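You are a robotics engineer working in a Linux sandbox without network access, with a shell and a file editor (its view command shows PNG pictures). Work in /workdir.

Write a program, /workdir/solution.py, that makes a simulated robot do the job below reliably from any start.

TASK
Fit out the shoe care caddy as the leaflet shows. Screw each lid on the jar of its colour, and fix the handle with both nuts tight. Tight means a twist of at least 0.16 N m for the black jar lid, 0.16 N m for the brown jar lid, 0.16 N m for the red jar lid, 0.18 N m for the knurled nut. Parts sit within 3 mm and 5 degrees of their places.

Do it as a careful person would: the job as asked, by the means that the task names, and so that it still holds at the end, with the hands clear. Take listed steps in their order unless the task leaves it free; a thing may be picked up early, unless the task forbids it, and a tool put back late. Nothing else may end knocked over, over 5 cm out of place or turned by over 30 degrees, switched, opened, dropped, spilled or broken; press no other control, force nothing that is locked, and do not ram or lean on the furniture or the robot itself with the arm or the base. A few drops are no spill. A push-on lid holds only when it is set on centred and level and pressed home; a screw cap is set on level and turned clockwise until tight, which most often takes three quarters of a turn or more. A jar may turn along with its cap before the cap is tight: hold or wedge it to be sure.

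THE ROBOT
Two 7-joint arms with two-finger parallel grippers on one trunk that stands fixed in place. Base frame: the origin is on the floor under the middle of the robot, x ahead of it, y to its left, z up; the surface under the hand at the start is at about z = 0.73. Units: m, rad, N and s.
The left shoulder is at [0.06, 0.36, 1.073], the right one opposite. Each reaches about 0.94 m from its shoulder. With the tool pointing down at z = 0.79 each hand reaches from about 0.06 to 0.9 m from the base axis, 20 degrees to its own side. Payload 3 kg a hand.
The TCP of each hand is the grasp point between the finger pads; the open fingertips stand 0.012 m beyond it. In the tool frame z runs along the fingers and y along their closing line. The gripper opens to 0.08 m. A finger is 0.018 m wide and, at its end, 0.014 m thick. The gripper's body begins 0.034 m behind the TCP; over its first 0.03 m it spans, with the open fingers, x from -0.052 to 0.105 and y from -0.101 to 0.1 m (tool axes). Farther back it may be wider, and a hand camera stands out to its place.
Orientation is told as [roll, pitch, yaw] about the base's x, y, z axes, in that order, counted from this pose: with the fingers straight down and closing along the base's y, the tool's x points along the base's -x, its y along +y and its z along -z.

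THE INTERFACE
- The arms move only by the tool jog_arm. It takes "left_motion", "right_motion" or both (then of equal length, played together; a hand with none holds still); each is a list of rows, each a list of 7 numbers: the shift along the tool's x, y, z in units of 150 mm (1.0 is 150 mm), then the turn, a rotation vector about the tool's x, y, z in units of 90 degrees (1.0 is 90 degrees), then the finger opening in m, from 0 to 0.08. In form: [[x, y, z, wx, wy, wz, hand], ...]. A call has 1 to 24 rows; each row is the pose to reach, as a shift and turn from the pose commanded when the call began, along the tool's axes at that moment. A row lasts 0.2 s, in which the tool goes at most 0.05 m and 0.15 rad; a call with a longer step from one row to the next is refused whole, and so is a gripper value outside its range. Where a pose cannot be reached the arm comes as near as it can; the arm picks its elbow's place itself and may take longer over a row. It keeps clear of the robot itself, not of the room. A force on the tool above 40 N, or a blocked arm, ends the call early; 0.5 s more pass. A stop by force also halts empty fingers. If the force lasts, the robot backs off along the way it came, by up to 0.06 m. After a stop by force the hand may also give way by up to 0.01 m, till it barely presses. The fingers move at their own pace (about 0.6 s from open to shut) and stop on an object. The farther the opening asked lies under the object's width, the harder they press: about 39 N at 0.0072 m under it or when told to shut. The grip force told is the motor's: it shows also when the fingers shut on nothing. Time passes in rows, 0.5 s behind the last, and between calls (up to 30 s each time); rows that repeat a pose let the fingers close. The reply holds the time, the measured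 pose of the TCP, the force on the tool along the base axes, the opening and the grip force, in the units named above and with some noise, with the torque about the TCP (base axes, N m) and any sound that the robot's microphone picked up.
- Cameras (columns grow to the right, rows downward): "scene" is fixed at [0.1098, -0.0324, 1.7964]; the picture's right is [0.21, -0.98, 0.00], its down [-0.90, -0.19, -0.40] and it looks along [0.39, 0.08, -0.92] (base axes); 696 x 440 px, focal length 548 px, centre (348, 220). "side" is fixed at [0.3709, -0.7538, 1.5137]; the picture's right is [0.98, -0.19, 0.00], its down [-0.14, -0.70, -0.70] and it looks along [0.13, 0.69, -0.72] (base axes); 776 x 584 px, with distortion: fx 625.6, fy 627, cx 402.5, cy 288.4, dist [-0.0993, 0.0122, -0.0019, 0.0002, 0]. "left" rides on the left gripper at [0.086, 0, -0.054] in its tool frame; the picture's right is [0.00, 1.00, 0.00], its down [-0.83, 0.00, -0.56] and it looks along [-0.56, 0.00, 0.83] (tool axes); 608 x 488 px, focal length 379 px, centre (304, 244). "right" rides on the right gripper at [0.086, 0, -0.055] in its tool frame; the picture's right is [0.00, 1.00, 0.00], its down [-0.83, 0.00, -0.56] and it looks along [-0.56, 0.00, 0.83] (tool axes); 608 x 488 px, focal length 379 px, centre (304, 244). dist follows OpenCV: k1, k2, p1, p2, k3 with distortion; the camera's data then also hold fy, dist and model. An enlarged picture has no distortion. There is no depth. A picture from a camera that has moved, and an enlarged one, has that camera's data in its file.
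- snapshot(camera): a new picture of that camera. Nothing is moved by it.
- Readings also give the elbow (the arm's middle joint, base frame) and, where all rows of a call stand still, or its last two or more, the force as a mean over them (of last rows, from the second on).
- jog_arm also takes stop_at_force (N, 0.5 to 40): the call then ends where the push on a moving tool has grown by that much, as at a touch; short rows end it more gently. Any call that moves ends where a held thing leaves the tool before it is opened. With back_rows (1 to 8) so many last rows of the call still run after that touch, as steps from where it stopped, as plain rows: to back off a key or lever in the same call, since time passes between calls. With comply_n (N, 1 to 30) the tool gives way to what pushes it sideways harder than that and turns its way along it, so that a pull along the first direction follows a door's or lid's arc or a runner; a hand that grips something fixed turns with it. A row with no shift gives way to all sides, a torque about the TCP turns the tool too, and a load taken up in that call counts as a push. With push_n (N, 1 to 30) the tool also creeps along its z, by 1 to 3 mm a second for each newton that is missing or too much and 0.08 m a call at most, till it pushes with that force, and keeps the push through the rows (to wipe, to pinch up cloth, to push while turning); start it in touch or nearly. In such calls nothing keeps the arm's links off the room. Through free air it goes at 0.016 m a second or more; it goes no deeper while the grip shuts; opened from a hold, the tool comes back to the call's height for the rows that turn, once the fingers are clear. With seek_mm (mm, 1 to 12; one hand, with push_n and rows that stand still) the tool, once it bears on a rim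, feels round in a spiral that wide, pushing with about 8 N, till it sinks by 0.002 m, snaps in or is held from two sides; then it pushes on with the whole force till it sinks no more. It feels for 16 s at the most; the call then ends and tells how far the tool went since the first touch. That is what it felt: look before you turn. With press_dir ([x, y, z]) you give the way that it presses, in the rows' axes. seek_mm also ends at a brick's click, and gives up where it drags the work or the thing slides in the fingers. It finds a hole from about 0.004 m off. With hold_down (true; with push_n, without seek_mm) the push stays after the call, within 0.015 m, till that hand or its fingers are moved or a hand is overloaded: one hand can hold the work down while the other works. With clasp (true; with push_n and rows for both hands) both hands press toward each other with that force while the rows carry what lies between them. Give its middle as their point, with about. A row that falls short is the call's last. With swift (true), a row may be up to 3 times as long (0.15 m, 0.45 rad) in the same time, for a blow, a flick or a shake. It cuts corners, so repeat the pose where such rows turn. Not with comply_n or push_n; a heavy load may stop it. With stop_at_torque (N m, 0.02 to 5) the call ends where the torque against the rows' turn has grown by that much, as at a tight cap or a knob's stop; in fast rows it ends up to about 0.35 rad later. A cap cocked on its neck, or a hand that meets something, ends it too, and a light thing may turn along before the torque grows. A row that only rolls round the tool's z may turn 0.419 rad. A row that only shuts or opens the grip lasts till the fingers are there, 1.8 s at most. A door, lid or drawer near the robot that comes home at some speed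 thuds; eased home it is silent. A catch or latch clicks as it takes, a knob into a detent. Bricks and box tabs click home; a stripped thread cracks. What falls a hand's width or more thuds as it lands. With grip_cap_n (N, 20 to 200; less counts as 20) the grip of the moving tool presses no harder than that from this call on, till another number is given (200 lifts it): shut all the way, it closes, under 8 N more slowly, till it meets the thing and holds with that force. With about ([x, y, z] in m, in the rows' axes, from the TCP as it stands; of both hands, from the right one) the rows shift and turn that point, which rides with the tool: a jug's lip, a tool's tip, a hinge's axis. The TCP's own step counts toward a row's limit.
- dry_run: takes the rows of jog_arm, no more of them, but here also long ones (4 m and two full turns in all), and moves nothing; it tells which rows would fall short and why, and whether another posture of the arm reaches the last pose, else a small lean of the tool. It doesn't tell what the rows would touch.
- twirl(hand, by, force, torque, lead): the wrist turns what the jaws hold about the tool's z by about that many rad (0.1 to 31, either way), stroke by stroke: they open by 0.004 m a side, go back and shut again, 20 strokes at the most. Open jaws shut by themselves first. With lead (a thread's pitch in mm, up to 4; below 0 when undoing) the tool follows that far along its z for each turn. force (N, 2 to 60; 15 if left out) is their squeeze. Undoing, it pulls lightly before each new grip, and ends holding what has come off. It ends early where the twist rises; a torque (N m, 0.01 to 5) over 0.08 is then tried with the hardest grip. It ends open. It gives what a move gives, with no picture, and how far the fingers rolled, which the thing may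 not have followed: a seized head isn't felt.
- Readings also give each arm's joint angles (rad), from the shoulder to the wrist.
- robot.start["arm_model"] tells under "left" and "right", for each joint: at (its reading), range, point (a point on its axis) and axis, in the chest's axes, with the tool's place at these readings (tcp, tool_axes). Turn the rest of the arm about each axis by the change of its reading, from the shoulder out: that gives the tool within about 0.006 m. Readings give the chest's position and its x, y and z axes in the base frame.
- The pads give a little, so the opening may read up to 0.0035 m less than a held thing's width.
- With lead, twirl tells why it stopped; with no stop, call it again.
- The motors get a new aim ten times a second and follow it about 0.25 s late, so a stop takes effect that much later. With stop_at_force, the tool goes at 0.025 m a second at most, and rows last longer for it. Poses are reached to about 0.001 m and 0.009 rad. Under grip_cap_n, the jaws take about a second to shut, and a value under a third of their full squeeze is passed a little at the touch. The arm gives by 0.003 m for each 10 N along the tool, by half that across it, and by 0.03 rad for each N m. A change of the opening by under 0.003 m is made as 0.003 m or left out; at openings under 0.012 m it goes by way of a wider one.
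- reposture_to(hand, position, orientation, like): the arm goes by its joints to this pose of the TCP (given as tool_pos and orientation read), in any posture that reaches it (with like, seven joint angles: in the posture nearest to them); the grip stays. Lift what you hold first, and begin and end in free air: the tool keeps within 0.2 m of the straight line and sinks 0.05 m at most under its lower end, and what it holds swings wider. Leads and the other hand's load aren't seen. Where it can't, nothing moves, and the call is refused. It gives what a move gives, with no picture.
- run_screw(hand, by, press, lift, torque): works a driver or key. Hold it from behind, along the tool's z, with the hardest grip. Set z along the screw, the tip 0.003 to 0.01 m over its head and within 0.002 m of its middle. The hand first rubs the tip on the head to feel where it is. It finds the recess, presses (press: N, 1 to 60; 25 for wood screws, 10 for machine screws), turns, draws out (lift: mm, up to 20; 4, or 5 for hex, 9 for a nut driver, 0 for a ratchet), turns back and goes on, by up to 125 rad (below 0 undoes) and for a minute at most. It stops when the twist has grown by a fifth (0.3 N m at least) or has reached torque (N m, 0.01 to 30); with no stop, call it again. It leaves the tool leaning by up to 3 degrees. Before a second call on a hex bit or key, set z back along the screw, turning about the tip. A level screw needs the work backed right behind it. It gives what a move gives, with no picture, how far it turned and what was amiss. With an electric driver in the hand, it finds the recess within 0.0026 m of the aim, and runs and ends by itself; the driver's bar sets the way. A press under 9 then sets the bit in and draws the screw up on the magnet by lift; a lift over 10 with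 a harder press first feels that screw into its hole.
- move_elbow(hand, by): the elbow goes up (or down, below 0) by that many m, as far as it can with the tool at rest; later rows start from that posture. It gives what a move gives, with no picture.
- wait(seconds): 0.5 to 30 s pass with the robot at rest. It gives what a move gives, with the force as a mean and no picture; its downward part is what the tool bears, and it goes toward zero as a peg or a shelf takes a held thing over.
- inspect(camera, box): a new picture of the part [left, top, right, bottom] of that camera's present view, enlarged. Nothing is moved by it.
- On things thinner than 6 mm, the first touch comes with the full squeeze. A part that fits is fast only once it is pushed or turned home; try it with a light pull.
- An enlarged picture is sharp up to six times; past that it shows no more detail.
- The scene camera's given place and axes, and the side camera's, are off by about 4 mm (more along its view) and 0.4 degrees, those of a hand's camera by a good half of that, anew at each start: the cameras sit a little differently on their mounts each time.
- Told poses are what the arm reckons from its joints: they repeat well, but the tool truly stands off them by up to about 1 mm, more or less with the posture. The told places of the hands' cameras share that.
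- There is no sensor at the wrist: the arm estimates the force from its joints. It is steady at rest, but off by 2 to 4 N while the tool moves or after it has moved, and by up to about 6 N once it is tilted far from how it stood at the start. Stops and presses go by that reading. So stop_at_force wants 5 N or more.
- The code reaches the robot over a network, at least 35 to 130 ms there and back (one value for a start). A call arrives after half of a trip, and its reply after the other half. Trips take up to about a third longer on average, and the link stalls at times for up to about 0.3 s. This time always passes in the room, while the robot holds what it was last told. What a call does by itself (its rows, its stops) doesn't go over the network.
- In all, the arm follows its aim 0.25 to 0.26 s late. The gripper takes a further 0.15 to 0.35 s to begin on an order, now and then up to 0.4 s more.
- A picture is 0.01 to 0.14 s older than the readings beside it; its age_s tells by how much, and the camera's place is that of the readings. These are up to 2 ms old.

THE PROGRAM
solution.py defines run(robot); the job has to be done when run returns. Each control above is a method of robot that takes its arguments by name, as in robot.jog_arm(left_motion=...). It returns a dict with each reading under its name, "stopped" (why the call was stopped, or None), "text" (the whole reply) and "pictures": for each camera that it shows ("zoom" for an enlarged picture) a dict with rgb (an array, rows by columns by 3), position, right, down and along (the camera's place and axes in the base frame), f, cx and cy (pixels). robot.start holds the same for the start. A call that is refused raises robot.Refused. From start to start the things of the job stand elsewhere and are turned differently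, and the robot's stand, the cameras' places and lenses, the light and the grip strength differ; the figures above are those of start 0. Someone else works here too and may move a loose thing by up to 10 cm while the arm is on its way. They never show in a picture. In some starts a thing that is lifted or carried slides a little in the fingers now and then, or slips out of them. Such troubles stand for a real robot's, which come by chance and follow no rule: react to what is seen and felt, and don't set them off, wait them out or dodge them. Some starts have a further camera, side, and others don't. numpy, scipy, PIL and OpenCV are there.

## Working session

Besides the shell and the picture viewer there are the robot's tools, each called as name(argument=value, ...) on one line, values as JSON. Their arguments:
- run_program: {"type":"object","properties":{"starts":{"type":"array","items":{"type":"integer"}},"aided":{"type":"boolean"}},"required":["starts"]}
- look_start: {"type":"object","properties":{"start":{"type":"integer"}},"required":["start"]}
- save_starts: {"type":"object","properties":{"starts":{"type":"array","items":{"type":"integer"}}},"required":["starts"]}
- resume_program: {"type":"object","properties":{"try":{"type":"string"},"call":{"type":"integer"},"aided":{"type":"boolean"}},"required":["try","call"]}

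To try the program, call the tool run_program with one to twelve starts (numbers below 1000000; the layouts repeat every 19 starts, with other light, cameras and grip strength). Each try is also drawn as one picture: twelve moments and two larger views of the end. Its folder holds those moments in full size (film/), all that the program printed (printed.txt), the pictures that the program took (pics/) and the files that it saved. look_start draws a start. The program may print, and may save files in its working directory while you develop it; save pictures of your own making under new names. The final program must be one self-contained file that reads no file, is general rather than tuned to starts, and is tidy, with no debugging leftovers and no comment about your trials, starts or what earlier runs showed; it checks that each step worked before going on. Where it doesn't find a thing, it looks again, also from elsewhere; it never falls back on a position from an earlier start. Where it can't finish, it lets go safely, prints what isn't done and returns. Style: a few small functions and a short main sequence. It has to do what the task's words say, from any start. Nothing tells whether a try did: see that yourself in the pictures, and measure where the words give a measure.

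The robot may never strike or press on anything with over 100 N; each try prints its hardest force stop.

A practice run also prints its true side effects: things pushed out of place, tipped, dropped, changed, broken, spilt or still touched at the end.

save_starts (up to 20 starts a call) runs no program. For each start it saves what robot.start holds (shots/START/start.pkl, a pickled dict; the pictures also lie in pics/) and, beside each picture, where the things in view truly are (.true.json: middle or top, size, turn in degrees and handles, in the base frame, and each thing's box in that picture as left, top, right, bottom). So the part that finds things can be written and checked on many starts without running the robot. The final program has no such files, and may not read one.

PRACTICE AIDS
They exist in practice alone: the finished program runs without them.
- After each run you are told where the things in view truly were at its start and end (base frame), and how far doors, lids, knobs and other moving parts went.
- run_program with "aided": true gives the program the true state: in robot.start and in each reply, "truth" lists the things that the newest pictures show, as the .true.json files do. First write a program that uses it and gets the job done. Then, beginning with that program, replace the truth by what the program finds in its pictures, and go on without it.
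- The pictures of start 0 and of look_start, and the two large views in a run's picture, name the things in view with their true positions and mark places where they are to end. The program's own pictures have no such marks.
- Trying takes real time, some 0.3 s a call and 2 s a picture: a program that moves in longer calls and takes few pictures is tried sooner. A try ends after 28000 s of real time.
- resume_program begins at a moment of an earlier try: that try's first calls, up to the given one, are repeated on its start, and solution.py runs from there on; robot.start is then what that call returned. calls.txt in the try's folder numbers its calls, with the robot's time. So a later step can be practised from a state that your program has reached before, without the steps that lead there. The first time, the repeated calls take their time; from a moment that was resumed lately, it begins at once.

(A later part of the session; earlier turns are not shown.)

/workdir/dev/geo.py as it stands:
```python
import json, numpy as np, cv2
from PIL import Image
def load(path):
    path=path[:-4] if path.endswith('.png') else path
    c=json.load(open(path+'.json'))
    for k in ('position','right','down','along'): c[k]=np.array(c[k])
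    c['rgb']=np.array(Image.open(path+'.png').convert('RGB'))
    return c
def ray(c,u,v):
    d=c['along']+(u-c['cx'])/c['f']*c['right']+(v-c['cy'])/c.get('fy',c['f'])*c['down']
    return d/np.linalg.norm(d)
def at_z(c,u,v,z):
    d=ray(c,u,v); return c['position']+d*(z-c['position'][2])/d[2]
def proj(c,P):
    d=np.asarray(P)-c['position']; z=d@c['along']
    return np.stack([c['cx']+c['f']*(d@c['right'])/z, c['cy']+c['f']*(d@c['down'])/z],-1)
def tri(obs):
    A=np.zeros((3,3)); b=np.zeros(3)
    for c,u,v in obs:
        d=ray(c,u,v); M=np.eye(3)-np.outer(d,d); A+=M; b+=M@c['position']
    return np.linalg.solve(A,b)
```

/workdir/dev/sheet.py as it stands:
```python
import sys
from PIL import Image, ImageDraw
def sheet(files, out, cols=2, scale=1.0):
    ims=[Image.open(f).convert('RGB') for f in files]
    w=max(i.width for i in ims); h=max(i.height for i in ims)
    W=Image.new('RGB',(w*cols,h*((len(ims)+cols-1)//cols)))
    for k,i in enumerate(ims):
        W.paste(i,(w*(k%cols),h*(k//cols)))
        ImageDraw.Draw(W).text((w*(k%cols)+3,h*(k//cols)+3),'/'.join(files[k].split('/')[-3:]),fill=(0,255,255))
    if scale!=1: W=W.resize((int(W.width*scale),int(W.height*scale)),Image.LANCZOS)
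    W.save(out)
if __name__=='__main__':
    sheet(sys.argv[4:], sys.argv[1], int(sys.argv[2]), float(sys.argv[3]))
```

View /workdir/pics/a.png

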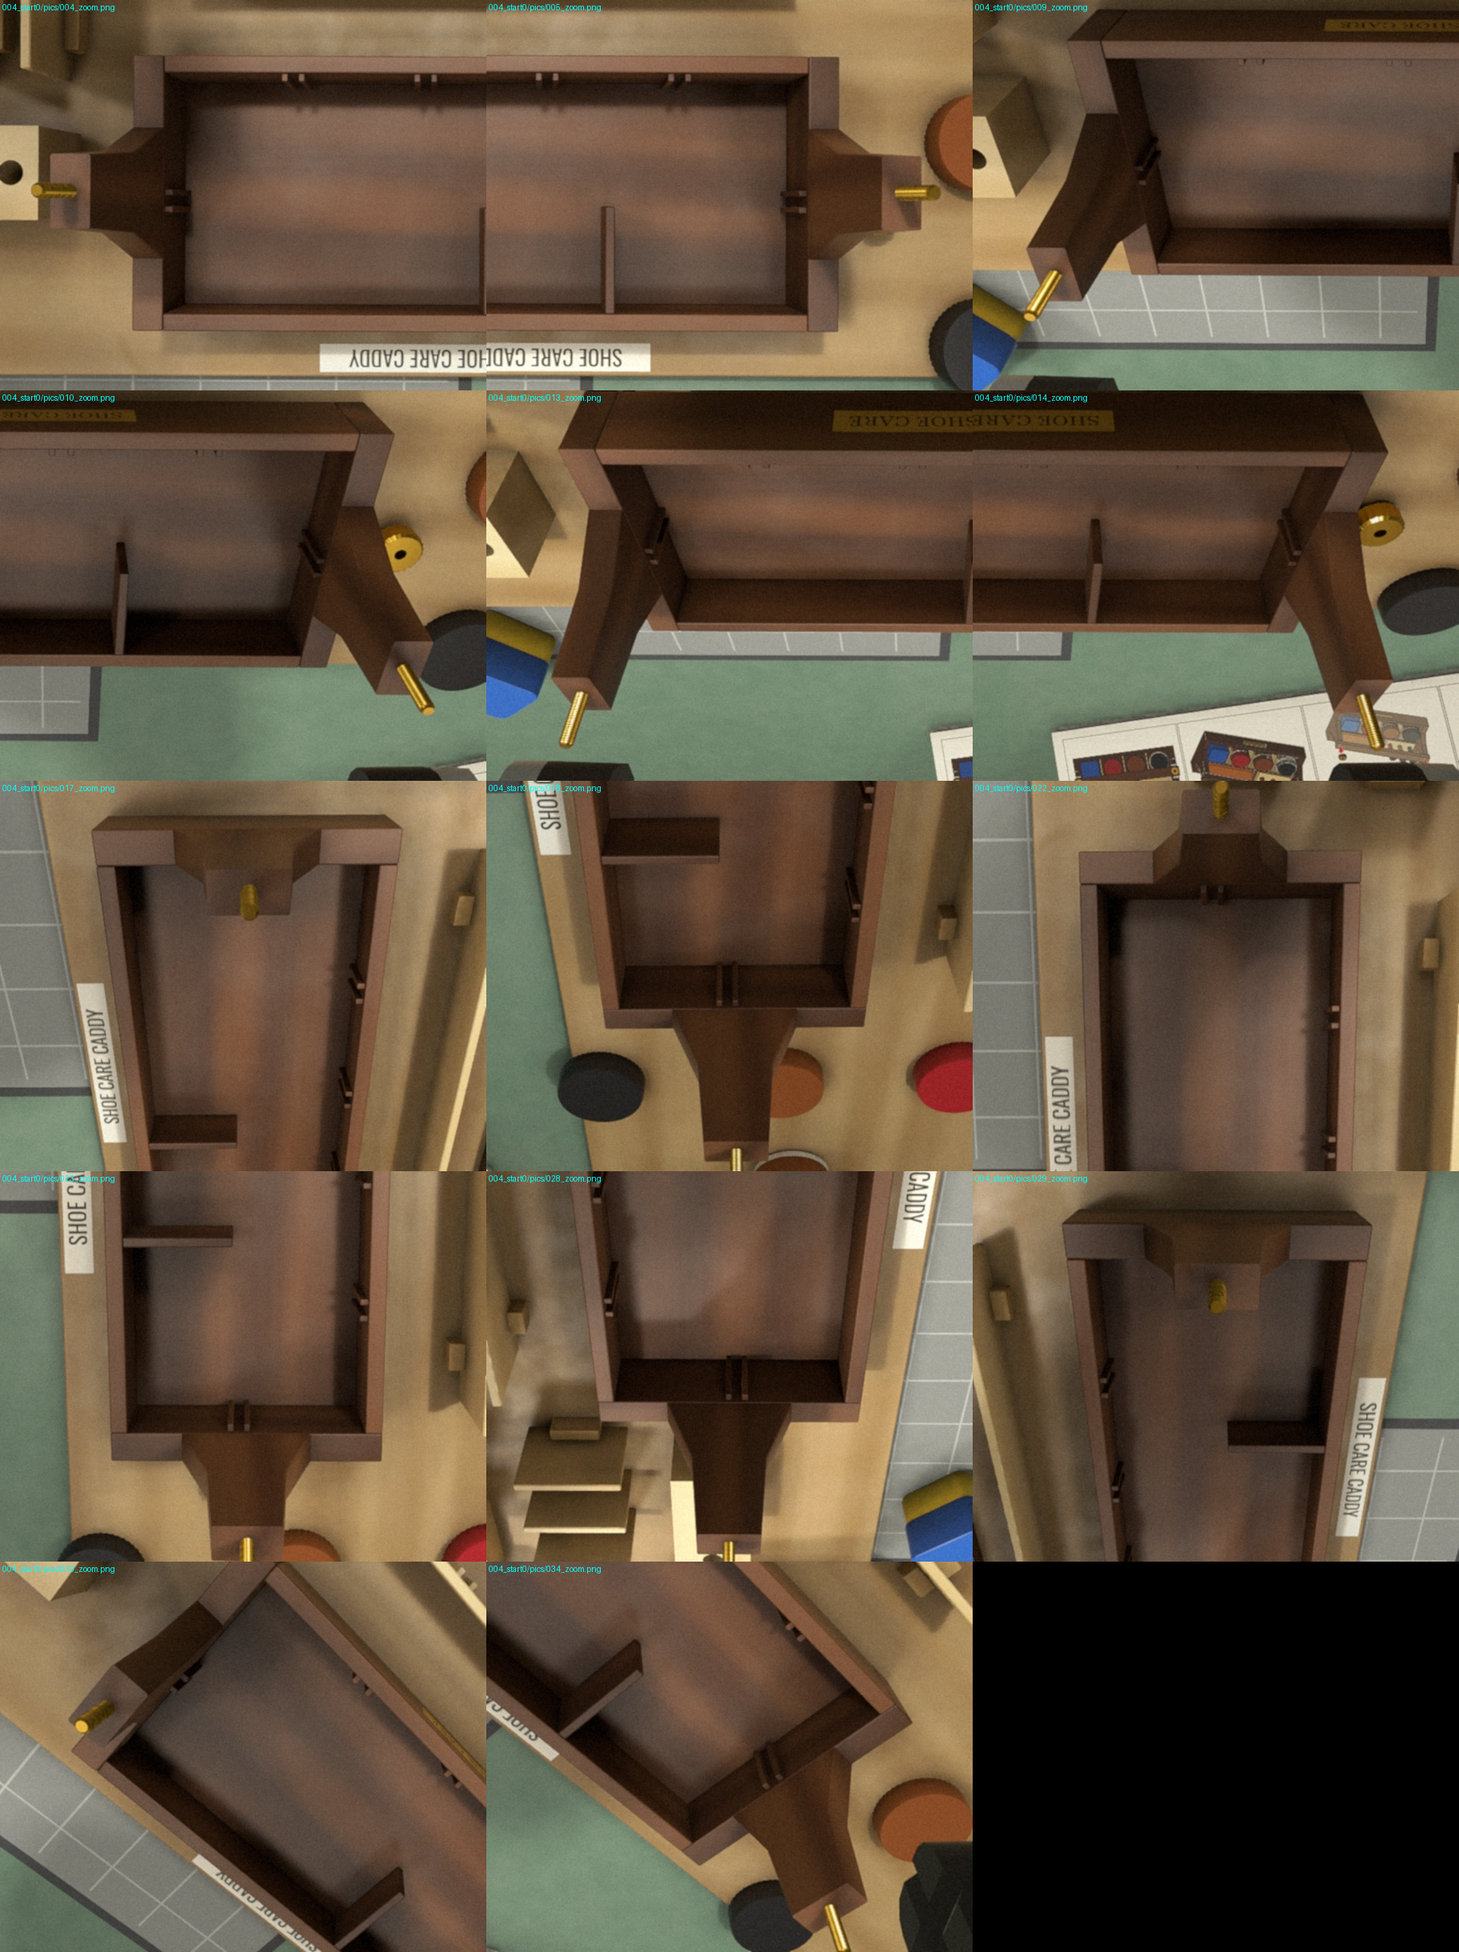

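View /workdir/pics/b.png

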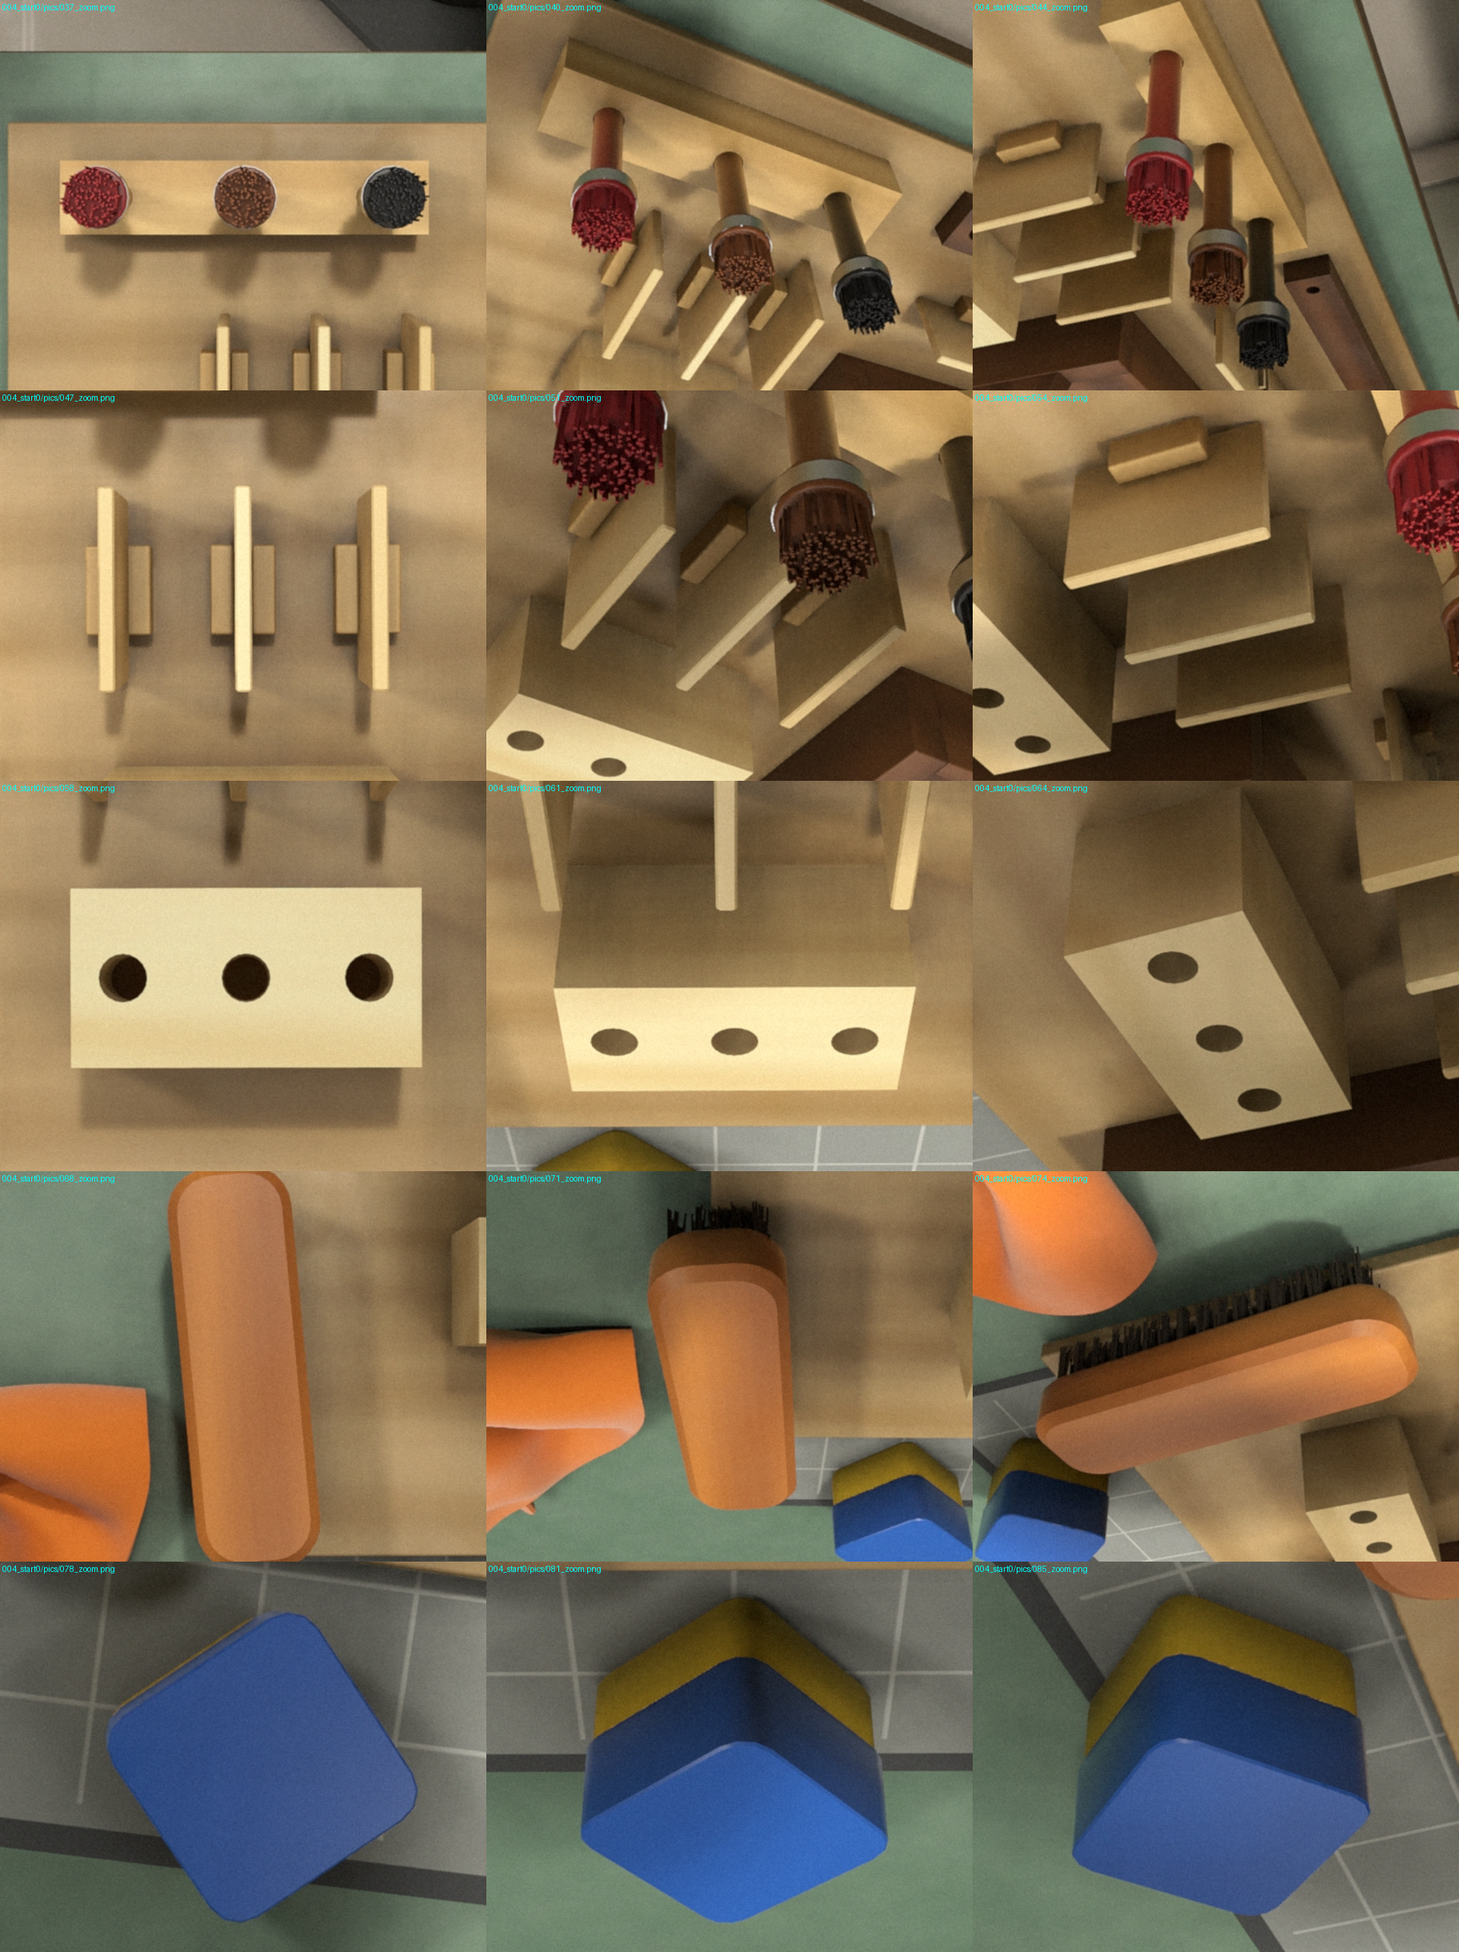

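View /workdir/pics/c.png

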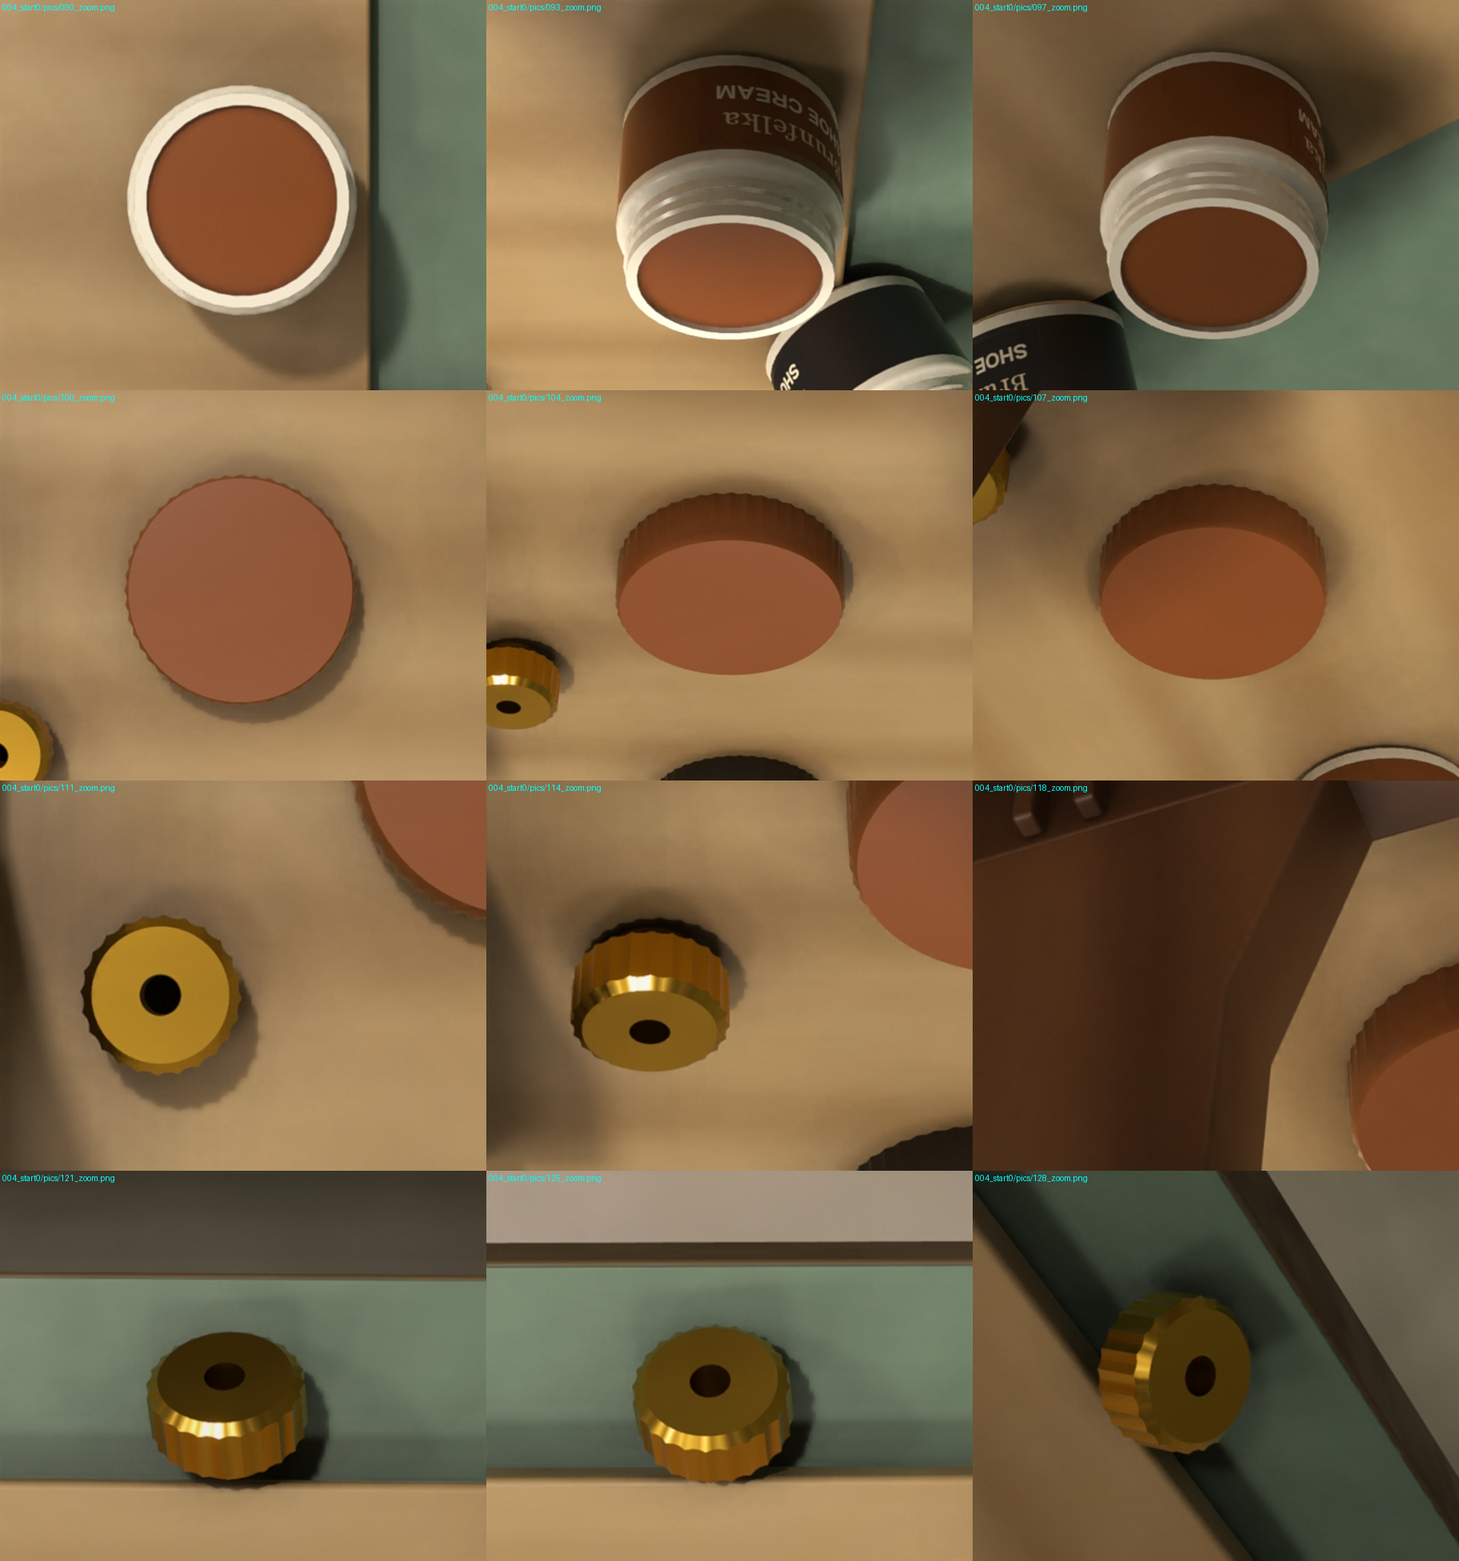

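```bash
cd /workdir; d=runs/004_start0; python3 dev/sheet.py pics/a.png 3 0.8 $d/pics/{132,134,136,139,141}_left.png $d/pics/146_right.png $d/pics/{147,148,153,154}_zoom.png $d/pics/152_right.png; grep -n "STOP\|stopped\|reach" $d/printed.txt; grep -n "joint angles\|tool_pos\|orient" $d/printed.txt | head -40
```

```text
1:STOP clock: 29.2
18:right hand out of reach, approached as far as the arm can: row 6 (row 6: the arm would meet the robot's body; short by 0.005 m and 0.017 rad)
22:STOP clock: 37.6
39:right hand out of reach, approached as far as the arm can: row 8 (row 8: joint 2, 4 at its end (1 is at the shoulder); short by 0.017 m and 0.07 rad)
43:STOP clock: 58.4
60:right hand out of reach, approached as far as the arm can: row 10 (row 10: the arm is stretched; short by 0.012 m and 0.052 rad)
64:STOP clock: 73.5
73:left hand out of reach, approached as far as the arm can: row 7 (row 7: joint 4 at its end (1 is at the shoulder); short by 0.006 m and 0.035 rad)
85:STOP clock: 75.9
94:left hand out of reach, approached as far as the arm can: row 8 (row 8: the arm would meet the other arm; short by 0.018 m and 0.122 rad)
106:STOP clock: 99.3
129:stopped in row 3 (left hand): the arm was blocked (forearm on something outside); the commanded pose is now the measured one
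130:STOP clock: 102.0
139:left hand out of reach, approached as far as the arm can: row 10 (row 10: joint 3, 7 at its end (1 is at the shoulder); short by 0.017 m and 0.14 rad)
2:left_tool_pos: [0.4009, 0.4499, 1.0998]
3:left_orientation: [0.0, 0.0, 0.0]
8:left_joint angles: [-0.108, -0.646, -0.131, 2.597, -0.086, 1.187, -0.18]
10:right_tool_pos: [0.2893, -0.3652, 1.0077]
11:right_orientation: [0.059, -0.059, 0.442]
16:right_joint angles: [0.691, -1.468, -0.82, 3.03, -0.768, 1.475, 0.164]
23:left_tool_pos: [0.4011, 0.45, 1.1001]
24:left_orientation: [0.0, 0.0, 0.0]
29:left_joint angles: [-0.108, -0.644, -0.131, 2.597, -0.086, 1.187, -0.182]
31:right_tool_pos: [0.3364, -0.3548, 0.9664]
32:right_orientation: [0.017, -0.237, 0.562]
37:right_joint angles: [2.049, 1.723, -2.007, 3.033, 1.395, 1.777, -1.508]
44:left_tool_pos: [0.401, 0.4498, 1.1002]
45:left_orientation: [0.0, 0.0, 0.0]
50:left_joint angles: [-0.108, -0.644, -0.131, 2.597, -0.086, 1.187, -0.182]
52:right_tool_pos: [0.7359, -0.3336, 1.0127]
53:right_orientation: [0.061, 0.498, 0.159]
58:right_joint angles: [0.314, 1.265, -1.295, 0.463, 1.091, 2.218, -0.318]
65:left_tool_pos: [0.3651, 0.3453, 0.9531]
66:left_orientation: [0.0, -0.269, 0.003]
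71:left_joint angles: [-0.845, -1.395, 1.204, 3.03, 1.379, 1.239, -0.782]
74:right_tool_pos: [0.4503, -0.4486, 1.1003]
75:right_orientation: [-0.004, 0.004, -0.002]
80:right_joint angles: [1.45, 1.278, -2.128, 2.375, 0.958, 1.714, -1.052]
86:left_tool_pos: [0.45, 0.2389, 0.9643]
87:left_orientation: [-0.003, -0.217, 0.944]
92:left_joint angles: [-1.019, -1.363, 1.367, 2.594, 1.194, 1.304, 0.476]
95:right_tool_pos: [0.4503, -0.4487, 1.1003]
96:right_orientation: [-0.004, 0.004, -0.004]
101:right_joint angles: [1.45, 1.278, -2.128, 2.375, 0.958, 1.714, -1.052]
107:left_tool_pos: [0.3265, 0.2998, 0.9857]
108:left_orientation: [0.009, 0.41, -0.002]
113:left_joint angles: [-2.169, 0.675, 2.349, 2.735, -0.325, 1.346, 0.532]
115:right_tool_pos: [0.4509, -0.4474, 1.101]
116:right_orientation: [-0.004, 0.004, -0.002]
121:right_joint angles: [1.452, 1.276, -2.128, 2.374, 0.958, 1.712, -1.049]
131:left_tool_pos: [0.2881, 0.1762, 0.9479]
132:left_orientation: [0.042, -0.136, 1.075]
137:left_joint angles: [-2.164, 0.593, 2.857, 2.953, -0.37, 0.874, 2.077]
140:right_tool_pos: [0.4506, -0.4481, 1.1006]
```

View /workdir/pics/a.png

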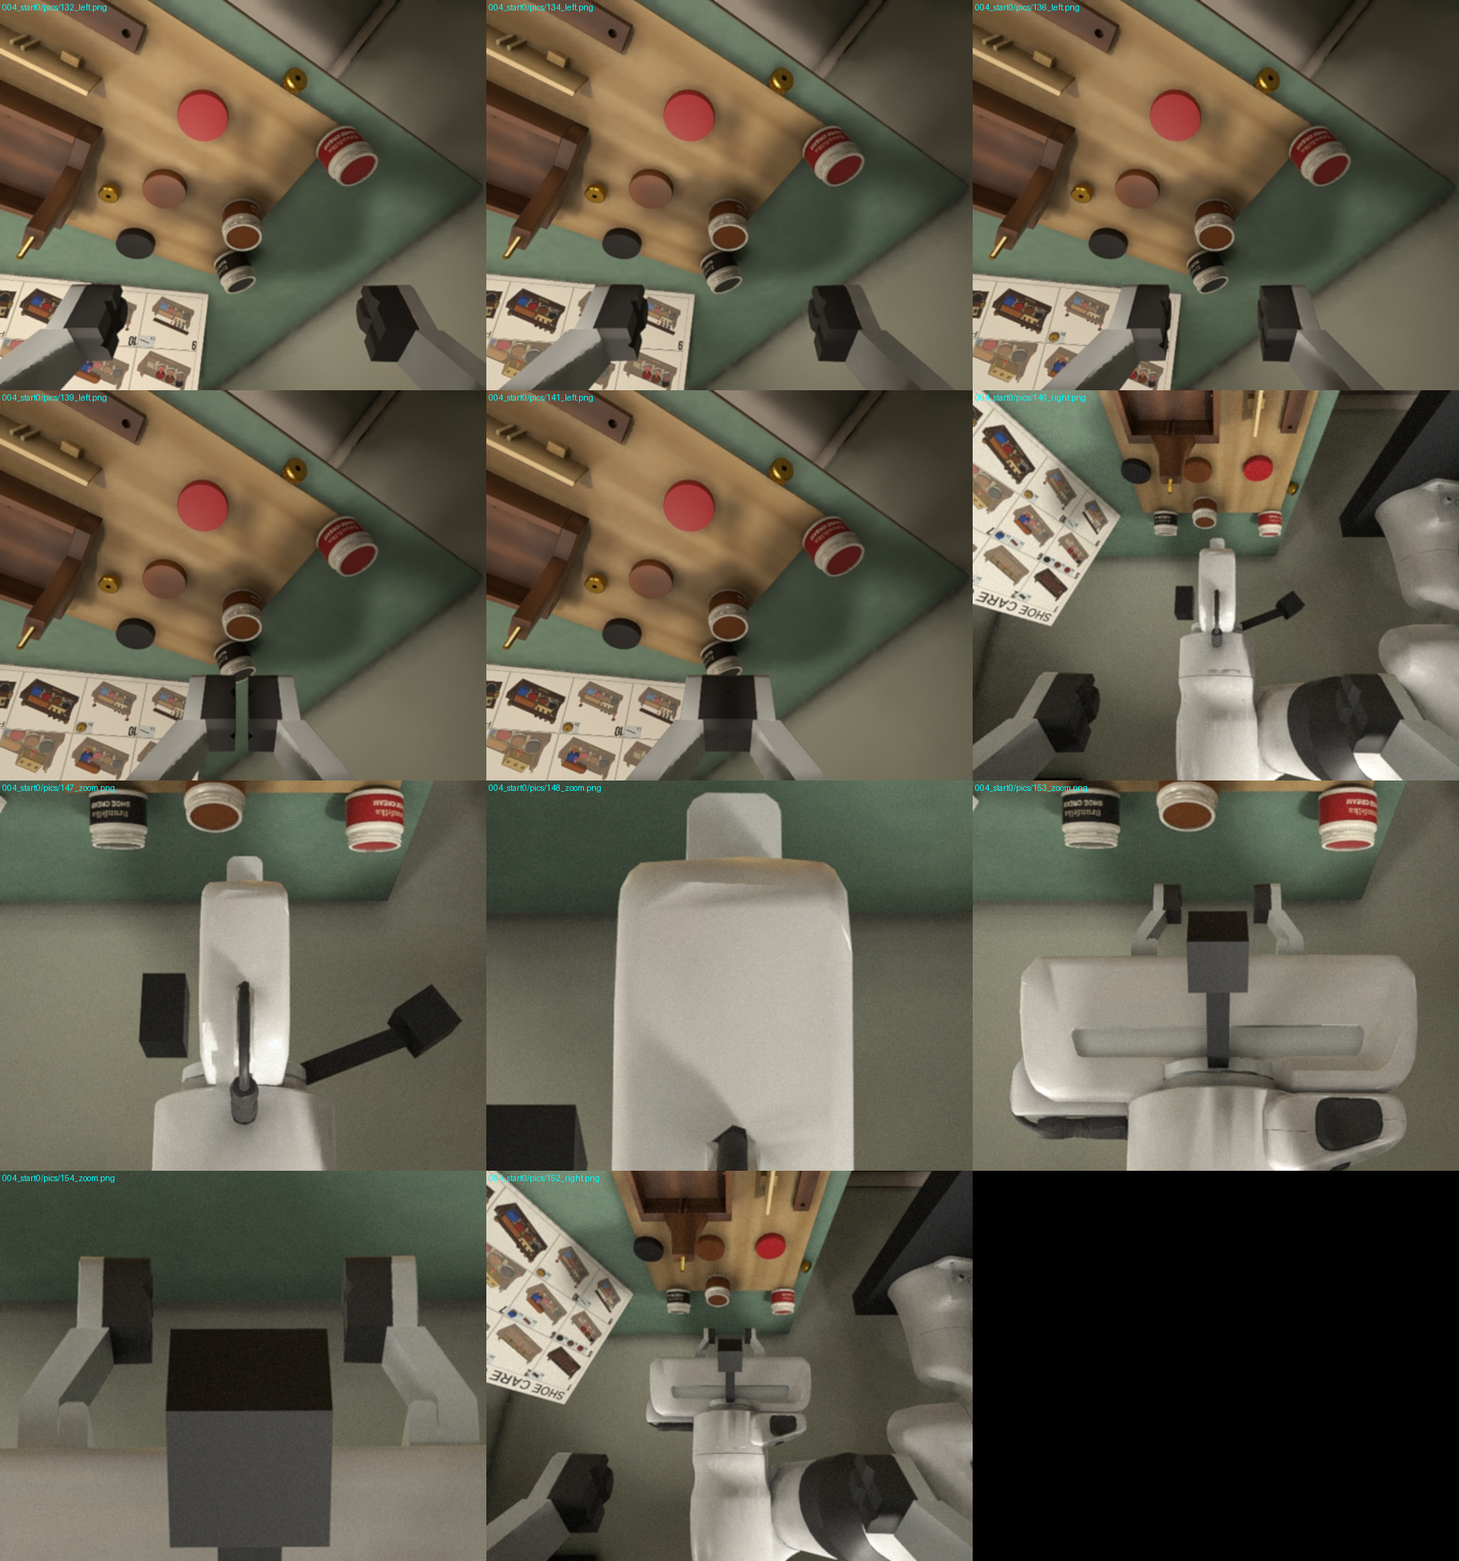

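```bash
cd /workdir/dev; cat > ba.py <<'EOF'
from geo import *
import glob
from scipy.optimize import least_squares
from scipy.spatial.transform import Rotation as Rot
from scipy.ndimage import map_coordinates, gaussian_filter
np.set_printoptions(precision=4,suppress=True,linewidth=150)
def corr(c,e):
    A=np.stack([c['right'],c['down'],c['along']],1); U,_,V=np.linalg.svd(A); A=U@V
    B=A@Rot.from_rotvec(e[3:6]).as_matrix(); d=dict(c)
    d['position']=c['position']+A@e[:3]; d['right'],d['down'],d['along']=B.T
    return d
def hidden(P,eye,boxes):
    out=np.zeros(len(P),bool); d=eye-P
    for lo,hi in boxes:
        lo=np.array(lo)+3e-4; hi=np.array(hi)-3e-4
        with np.errstate(all='ignore'):
            a=(lo-P)/d; b=(hi-P)/d
        t0=np.minimum(a,b).max(1); t1=np.maximum(a,b).min(1)
        out|=(t0<t1)&(t1>0)
    return out
def search(c,uv,n,rng):
    if 'sm' not in c: c['sm']=cv2.GaussianBlur(c['rgb'].astype(np.float32),(0,0),0.8)
    s=np.arange(-rng-1,rng+1.01,0.5)
    q=(uv[:,None]+s[None,:,None]*n[:,None]-0.5).astype(np.float32)
    t=np.stack([-n[:,1],n[:,0]],1).astype(np.float32)
    pr=sum(cv2.remap(c['sm'],(q+k*t[:,None])[...,0].copy(),(q+k*t[:,None])[...,1].copy(),cv2.INTER_CUBIC) for k in(-1.5,0,1.5))/3
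    g=np.linalg.norm(pr[:,2:]-pr[:,:-2],axis=2); s=s[1:-1]
    k=np.argmax(g[:,1:-1],1)+1; i=np.arange(len(k))
    a,b,cc=g[i,k-1],g[i,k],g[i,k+1]
    ok=(b>=a)&(b>=cc)&(b>3)
    off=s[k]+0.25*(a-cc)/np.minimum(a-2*b+cc,-1e-6)
    return off,ok,b
def sample(segs,n_per):
    P=[];T=[]
    for (a,b),n in zip(segs,n_per):
        a=np.array(a);b=np.array(b); t=(np.arange(n)+0.5)/n
        P.append(a+t[:,None]*(b-a)); T.append(np.tile((b-a)/np.linalg.norm(b-a),(n,1)))
    return np.concatenate(P),np.concatenate(T)
def bundle(cams,model,par,free,ranges,verbose=True,e0=None,fit_cam=True,step=0.003):
    par=dict(par); e=np.zeros(6) if e0 is None else e0.copy()
    segs,_=model(par); npts=[max(2,int(np.linalg.norm(np.subtract(a,b))/step)) for a,b in segs]
    def world(p):
        segs,boxes=model(p); P,T=sample(segs,npts); R=Rot.from_euler('z',p['yaw']).as_matrix(); o=np.array([p['x'],p['y'],p['z']])
        return P,T,R,o,boxes
    for rng in ranges:
        P,T,R,o,boxes=world(par); obs=[]
        for c in cams:
            d=corr(c,e); W=P@R.T+o; uv=proj(d,W); t=proj(d,W+1e-4*T@R.T)-uv; t/=np.linalg.norm(t,axis=1)[:,None]; n=np.stack([-t[:,1],t[:,0]],1)
            H,Wd=c['rgb'].shape[:2]
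            vis=~hidden(P,R.T@(d['position']-o),boxes)&(uv[:,0]>8)&(uv[:,1]>8)&(uv[:,0]<Wd-8)&(uv[:,1]<H-8)
            v0=(uv[:,1]-c['cy'])/c['f']*379.3+244; u0=(uv[:,0]-c['cx'])/c['f']*379.3
            vis&=~((v0>345)&(abs(u0)>135))
            idx=np.where(vis)[0]
            if not len(idx): obs.append((idx,uv[idx],n[idx])); continue
            r=max(1.5,rng*c['f']/0.35)
            off,ok,g=search(c,uv[idx],n[idx],r)
            obs.append((idx[ok],(uv[idx]+off[:,None]*n[idx])[ok],n[idx][ok]))
        def res(x):
            p=dict(par); p.update(zip(free,x[6:])); P,T,R,o,_=world(p); W=P@R.T+o
            ee=x[:6] if fit_cam else e
            return np.concatenate([((proj(corr(c,ee),W[i])-q)*n).sum(1) for c,(i,q,n) in zip(cams,obs)]+[x[:6]/0.01])
        s=least_squares(res,np.r_[e,[par[k] for k in free]],loss='soft_l1',f_scale=0.3,x_scale=1e-3,diff_step=None)
        if fit_cam: e=s.x[:6]
        par.update(zip(free,s.x[6:]))
        if verbose: print(rng,'n',len(s.fun),'med',np.median(abs(s.fun)).round(3),'e',e*1000)
    k=0
    for c,(i,q,n) in zip(cams,obs):
        if verbose and len(i): print(len(i),np.median(abs(s.fun[k:k+len(i)])).round(2),end='; ')
        k+=len(i)
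    return par,e,world
def overlay(c,e,par,world,out):
    P,T,R,o,boxes=world(par); d=corr(c,e); uv=proj(d,P@R.T+o)[~hidden(P,R.T@(d['position']-o),boxes)]
    im=cv2.resize(c['rgb'],None,fx=2,fy=2,interpolation=cv2.INTER_CUBIC); im=(255*(im/255.)**0.6).astype(np.uint8)
    for u,v in uv: cv2.circle(im,(int((2*u-.5)*16),int((2*v-.5)*16)),16,(0,255,255),-1,cv2.LINE_AA,4)
    Image.fromarray(im).save(out)
EOF
cat > ba_caddy.py <<'EOF'
from ba import *
d='../runs/004_start0/pics/'
cams=[load(f) for f in sorted(glob.glob(d+'*.png')) if 3<=int(f.split('/')[-1][:3])<=34]
def model(p):
    g=type('G',(),p); S=[];B=[]
    for s in (-1,1):
        S+=[((s*g.X,-g.Y+.002,g.H),(s*g.X,g.Y-.002,g.H)),((s*g.Xi,-g.Yi+.002,g.H),(s*g.Xi,g.Yi-.002,g.H))]
        B+=[((min(s*g.X,s*g.Xi),-g.Y,0),(max(s*g.X,s*g.Xi),g.Y,g.H)),((-g.X,min(s*g.Y,s*g.Yi),0),(g.X,max(s*g.Y,s*g.Yi),g.H)),((-g.Pw,min(s*g.Y,s*g.Yi),0),(g.Pw,max(s*g.Y,s*g.Yi),g.PH)),((-0.03,min(s*g.Y,s*g.Yi),0),(0.03,max(s*g.Y,s*g.Yi),0.06))]
        S+=[((s*g.Xi,-g.Yi+.003,g.F),(s*g.Xi,g.Yi-.003,g.F))]
        for t in (-1,1):
            S+=[((t*.037,s*g.Y,g.H),(t*(g.X-.002),s*g.Y,g.H)),((t*.037,s*g.Yi,g.H),(t*(g.Xi-.002),s*g.Yi,g.H))]
            S+=[((t*.012,s*g.Yi,g.F),(t*(g.Xi-.003),s*g.Yi,g.F))]
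            S+=[((t*g.Pw,s*(g.Yi+.002),g.PH),(t*g.Pw,s*(g.Y-.002),g.PH))]
            S+=[((t*.006,s*g.Y,g.PH),(t*(g.Pw-.001),s*g.Y,g.PH)),((t*.006,s*g.Yi,g.PH),(t*(g.Pw-.001),s*g.Yi,g.PH))]
    S+=[((g.Qx+.002,g.Q0,g.QH),(g.Xi-.002,g.Q0,g.QH)),((g.Qx+.002,g.Q1,g.QH),(g.Xi-.002,g.Q1,g.QH)),((g.Qx,g.Q0+.001,g.QH),(g.Qx,g.Q1-.001,g.QH))]
    B+=[((g.Qx,g.Q0,0),(g.Xi,g.Q1,g.QH))]
    return S,B
par=dict(x=.5695,y=-.0085,z=.741,yaw=0,X=.072,Y=.1535,Xi=.063,Yi=.137,H=.037,F=.008,Pw=.016,PH=.117,Qx=.007,Q0=.032,Q1=.037,QH=.034)
free=[k for k in par if k!='z']
par,e,world=bundle(cams,model,par,free,[0.003,0.002,0.001,0.001,0.0007])
print({k:round(v*1000,2) for k,v in par.items()}); np.save('e_right0.npy',e)
overlay(cams[2],e,par,world,'../pics/a.png');overlay(cams[4],e,par,world,'../pics/b.png')
EOF
time python3 ba_caddy.py
```

```text
0.003 n 9722 med 0.424 e [-1.6373  1.1112 -8.9906  2.2364  1.3688 -5.3878]
0.002 n 10164 med 0.396 e [ -1.5587   0.8832 -11.0799   1.8038   1.0102  -5.3158]
0.001 n 9995 med 0.371 e [ -1.5669   0.909  -11.7824   1.8727   1.      -5.3148]
0.001 n 10081 med 0.371 e [ -1.5731   0.9236 -12.0346   1.909    1.0119  -5.3428]
0.0007 n 9922 med 0.36 e [ -1.5511   0.839  -12.0358   1.7059   0.9706  -5.2458]
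738 0.38; 382 0.67; 430 0.64; 652 0.18; 358 0.31; 383 0.33; 617 0.28; 345 0.29; 380 0.38; 677 0.37; 435 0.46; 375 0.36; 704 0.37; 340 0.63; 375 0.34; 673 0.37; 343 0.68; 408 0.61; 620 0.28; 349 0.37; 332 0.27; {'x': np.float64(568.5), 'y': np.float64(-9.63), 'z': 741.0, 'yaw': np.float64(4.07), 'X': np.float64(74.22), 'Y': np.float64(157.46), 'Xi': np.float64(65.23), 'Yi': np.float64(140.99), 'H': np.float64(40.32), 'F': np.float64(6.56), 'Pw': np.float64(15.71), 'PH': np.float64(121.9), 'Qx': np.float64(7.07), 'Q0': np.float64(32.06), 'Q1': np.float64(36.83), 'QH': np.float64(40.02)}
real	0m4.302s
user	0m5.848s
sys	0m0.311s
```

View /workdir/pics/a.png

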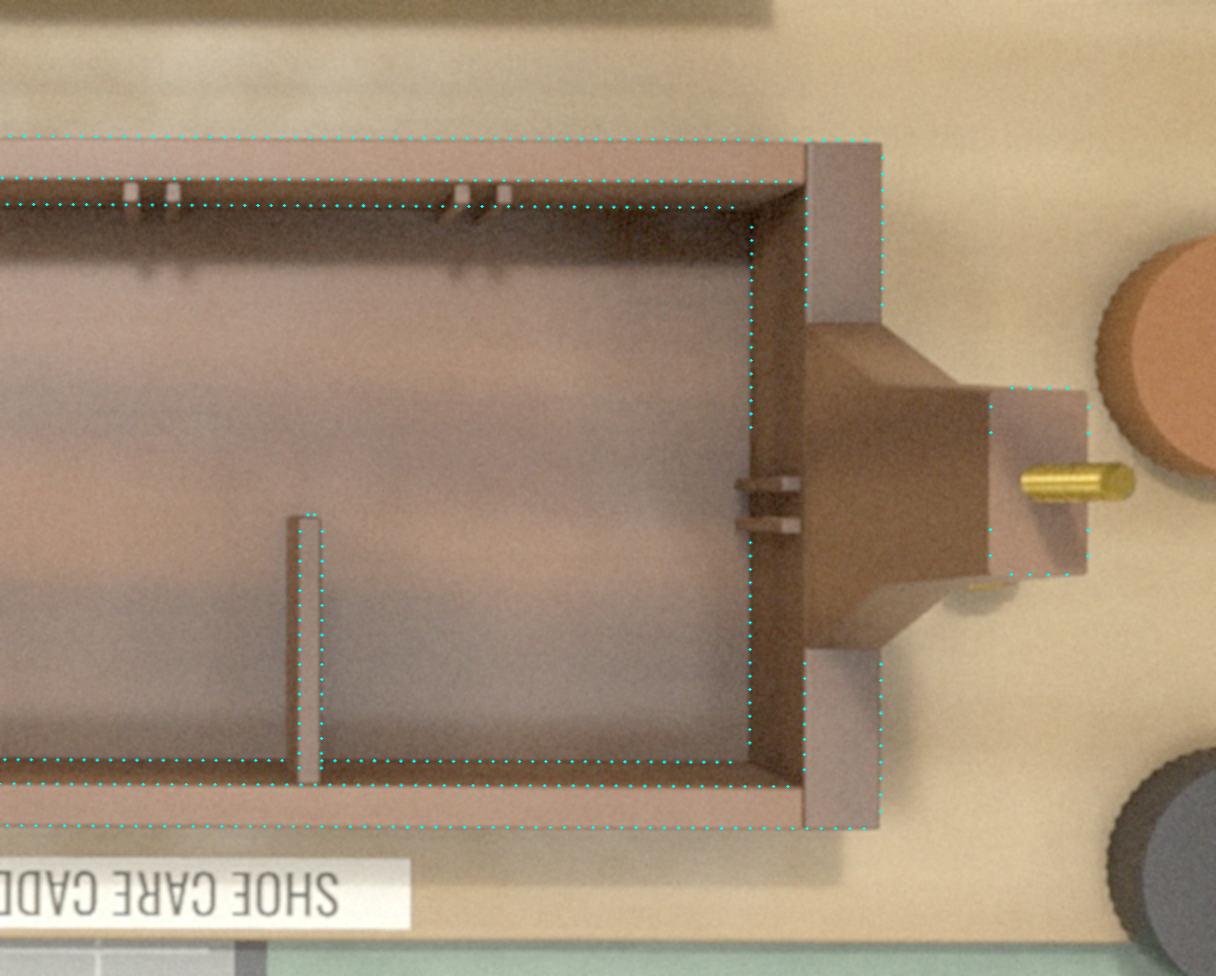

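```bash
cd /workdir/dev; cat > grid.py <<'EOF'
import sys
from geo import *
def plane_view(c,o,ex,ey,xr,yr,res):
    xs=np.arange(xr[0],xr[1],res); ys=np.arange(yr[0],yr[1],res)
    P=np.array(o)+xs[None,:,None]*np.array(ex)+ys[:,None,None]*np.array(ey)
    uv=(proj(c,P)-0.5).astype(np.float32)
    im=cv2.remap(c['rgb'],uv[...,0],uv[...,1],cv2.INTER_CUBIC)
    return im
def ticks(im,xr,yr,res,step=0.01):
    im=im.copy()
    for x in np.arange(np.ceil(xr[0]/step)*step,xr[1],step):
        u=int(round((x-xr[0])/res)); im[::3,min(u,im.shape[1]-1)]=(0,255,255); cv2.putText(im,f'{x*1000:.0f}',(u+1,10),0,0.33,(255,255,0))
    for y in np.arange(np.ceil(yr[0]/step)*step,yr[1],step):
        v=int(round((y-yr[0])/res)); im[min(v,im.shape[0]-1),::3]=(0,255,255); cv2.putText(im,f'{y*1000:.0f}',(0,v-1),0,0.33,(255,255,0))
    return im
EOF
python3 -c "
from grid import *
from ba import corr
e=np.array([-1.5,0.9,0,1.7,1,-5.2])*1e-3
d='../runs/004_start0/pics/'
a=corr(load(d+'147_zoom'),e); b=corr(load(d+'153_zoom'),e); print(a['position'],a['along'],b['position'])
xr,yr=(-0.12,0.12),(-0.02,0.15)
A=ticks(plane_view(a,[.5,.15,.98],[-1,0,0],[0,0,1],xr,yr,.00025),xr,yr,.00025)
B=ticks(plane_view(b,[.5,.15,.98],[-1,0,0],[0,0,1],xr,yr,.00025),xr,yr,.00025)
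Image.fromarray(np.vstack([A,B])).save('../pics/a.png')
"

```

```text
[ 0.5018 -0.221   1.1669] [ 0.0005  0.9281 -0.3723] [ 0.5009 -0.2224  1.167 ]
```

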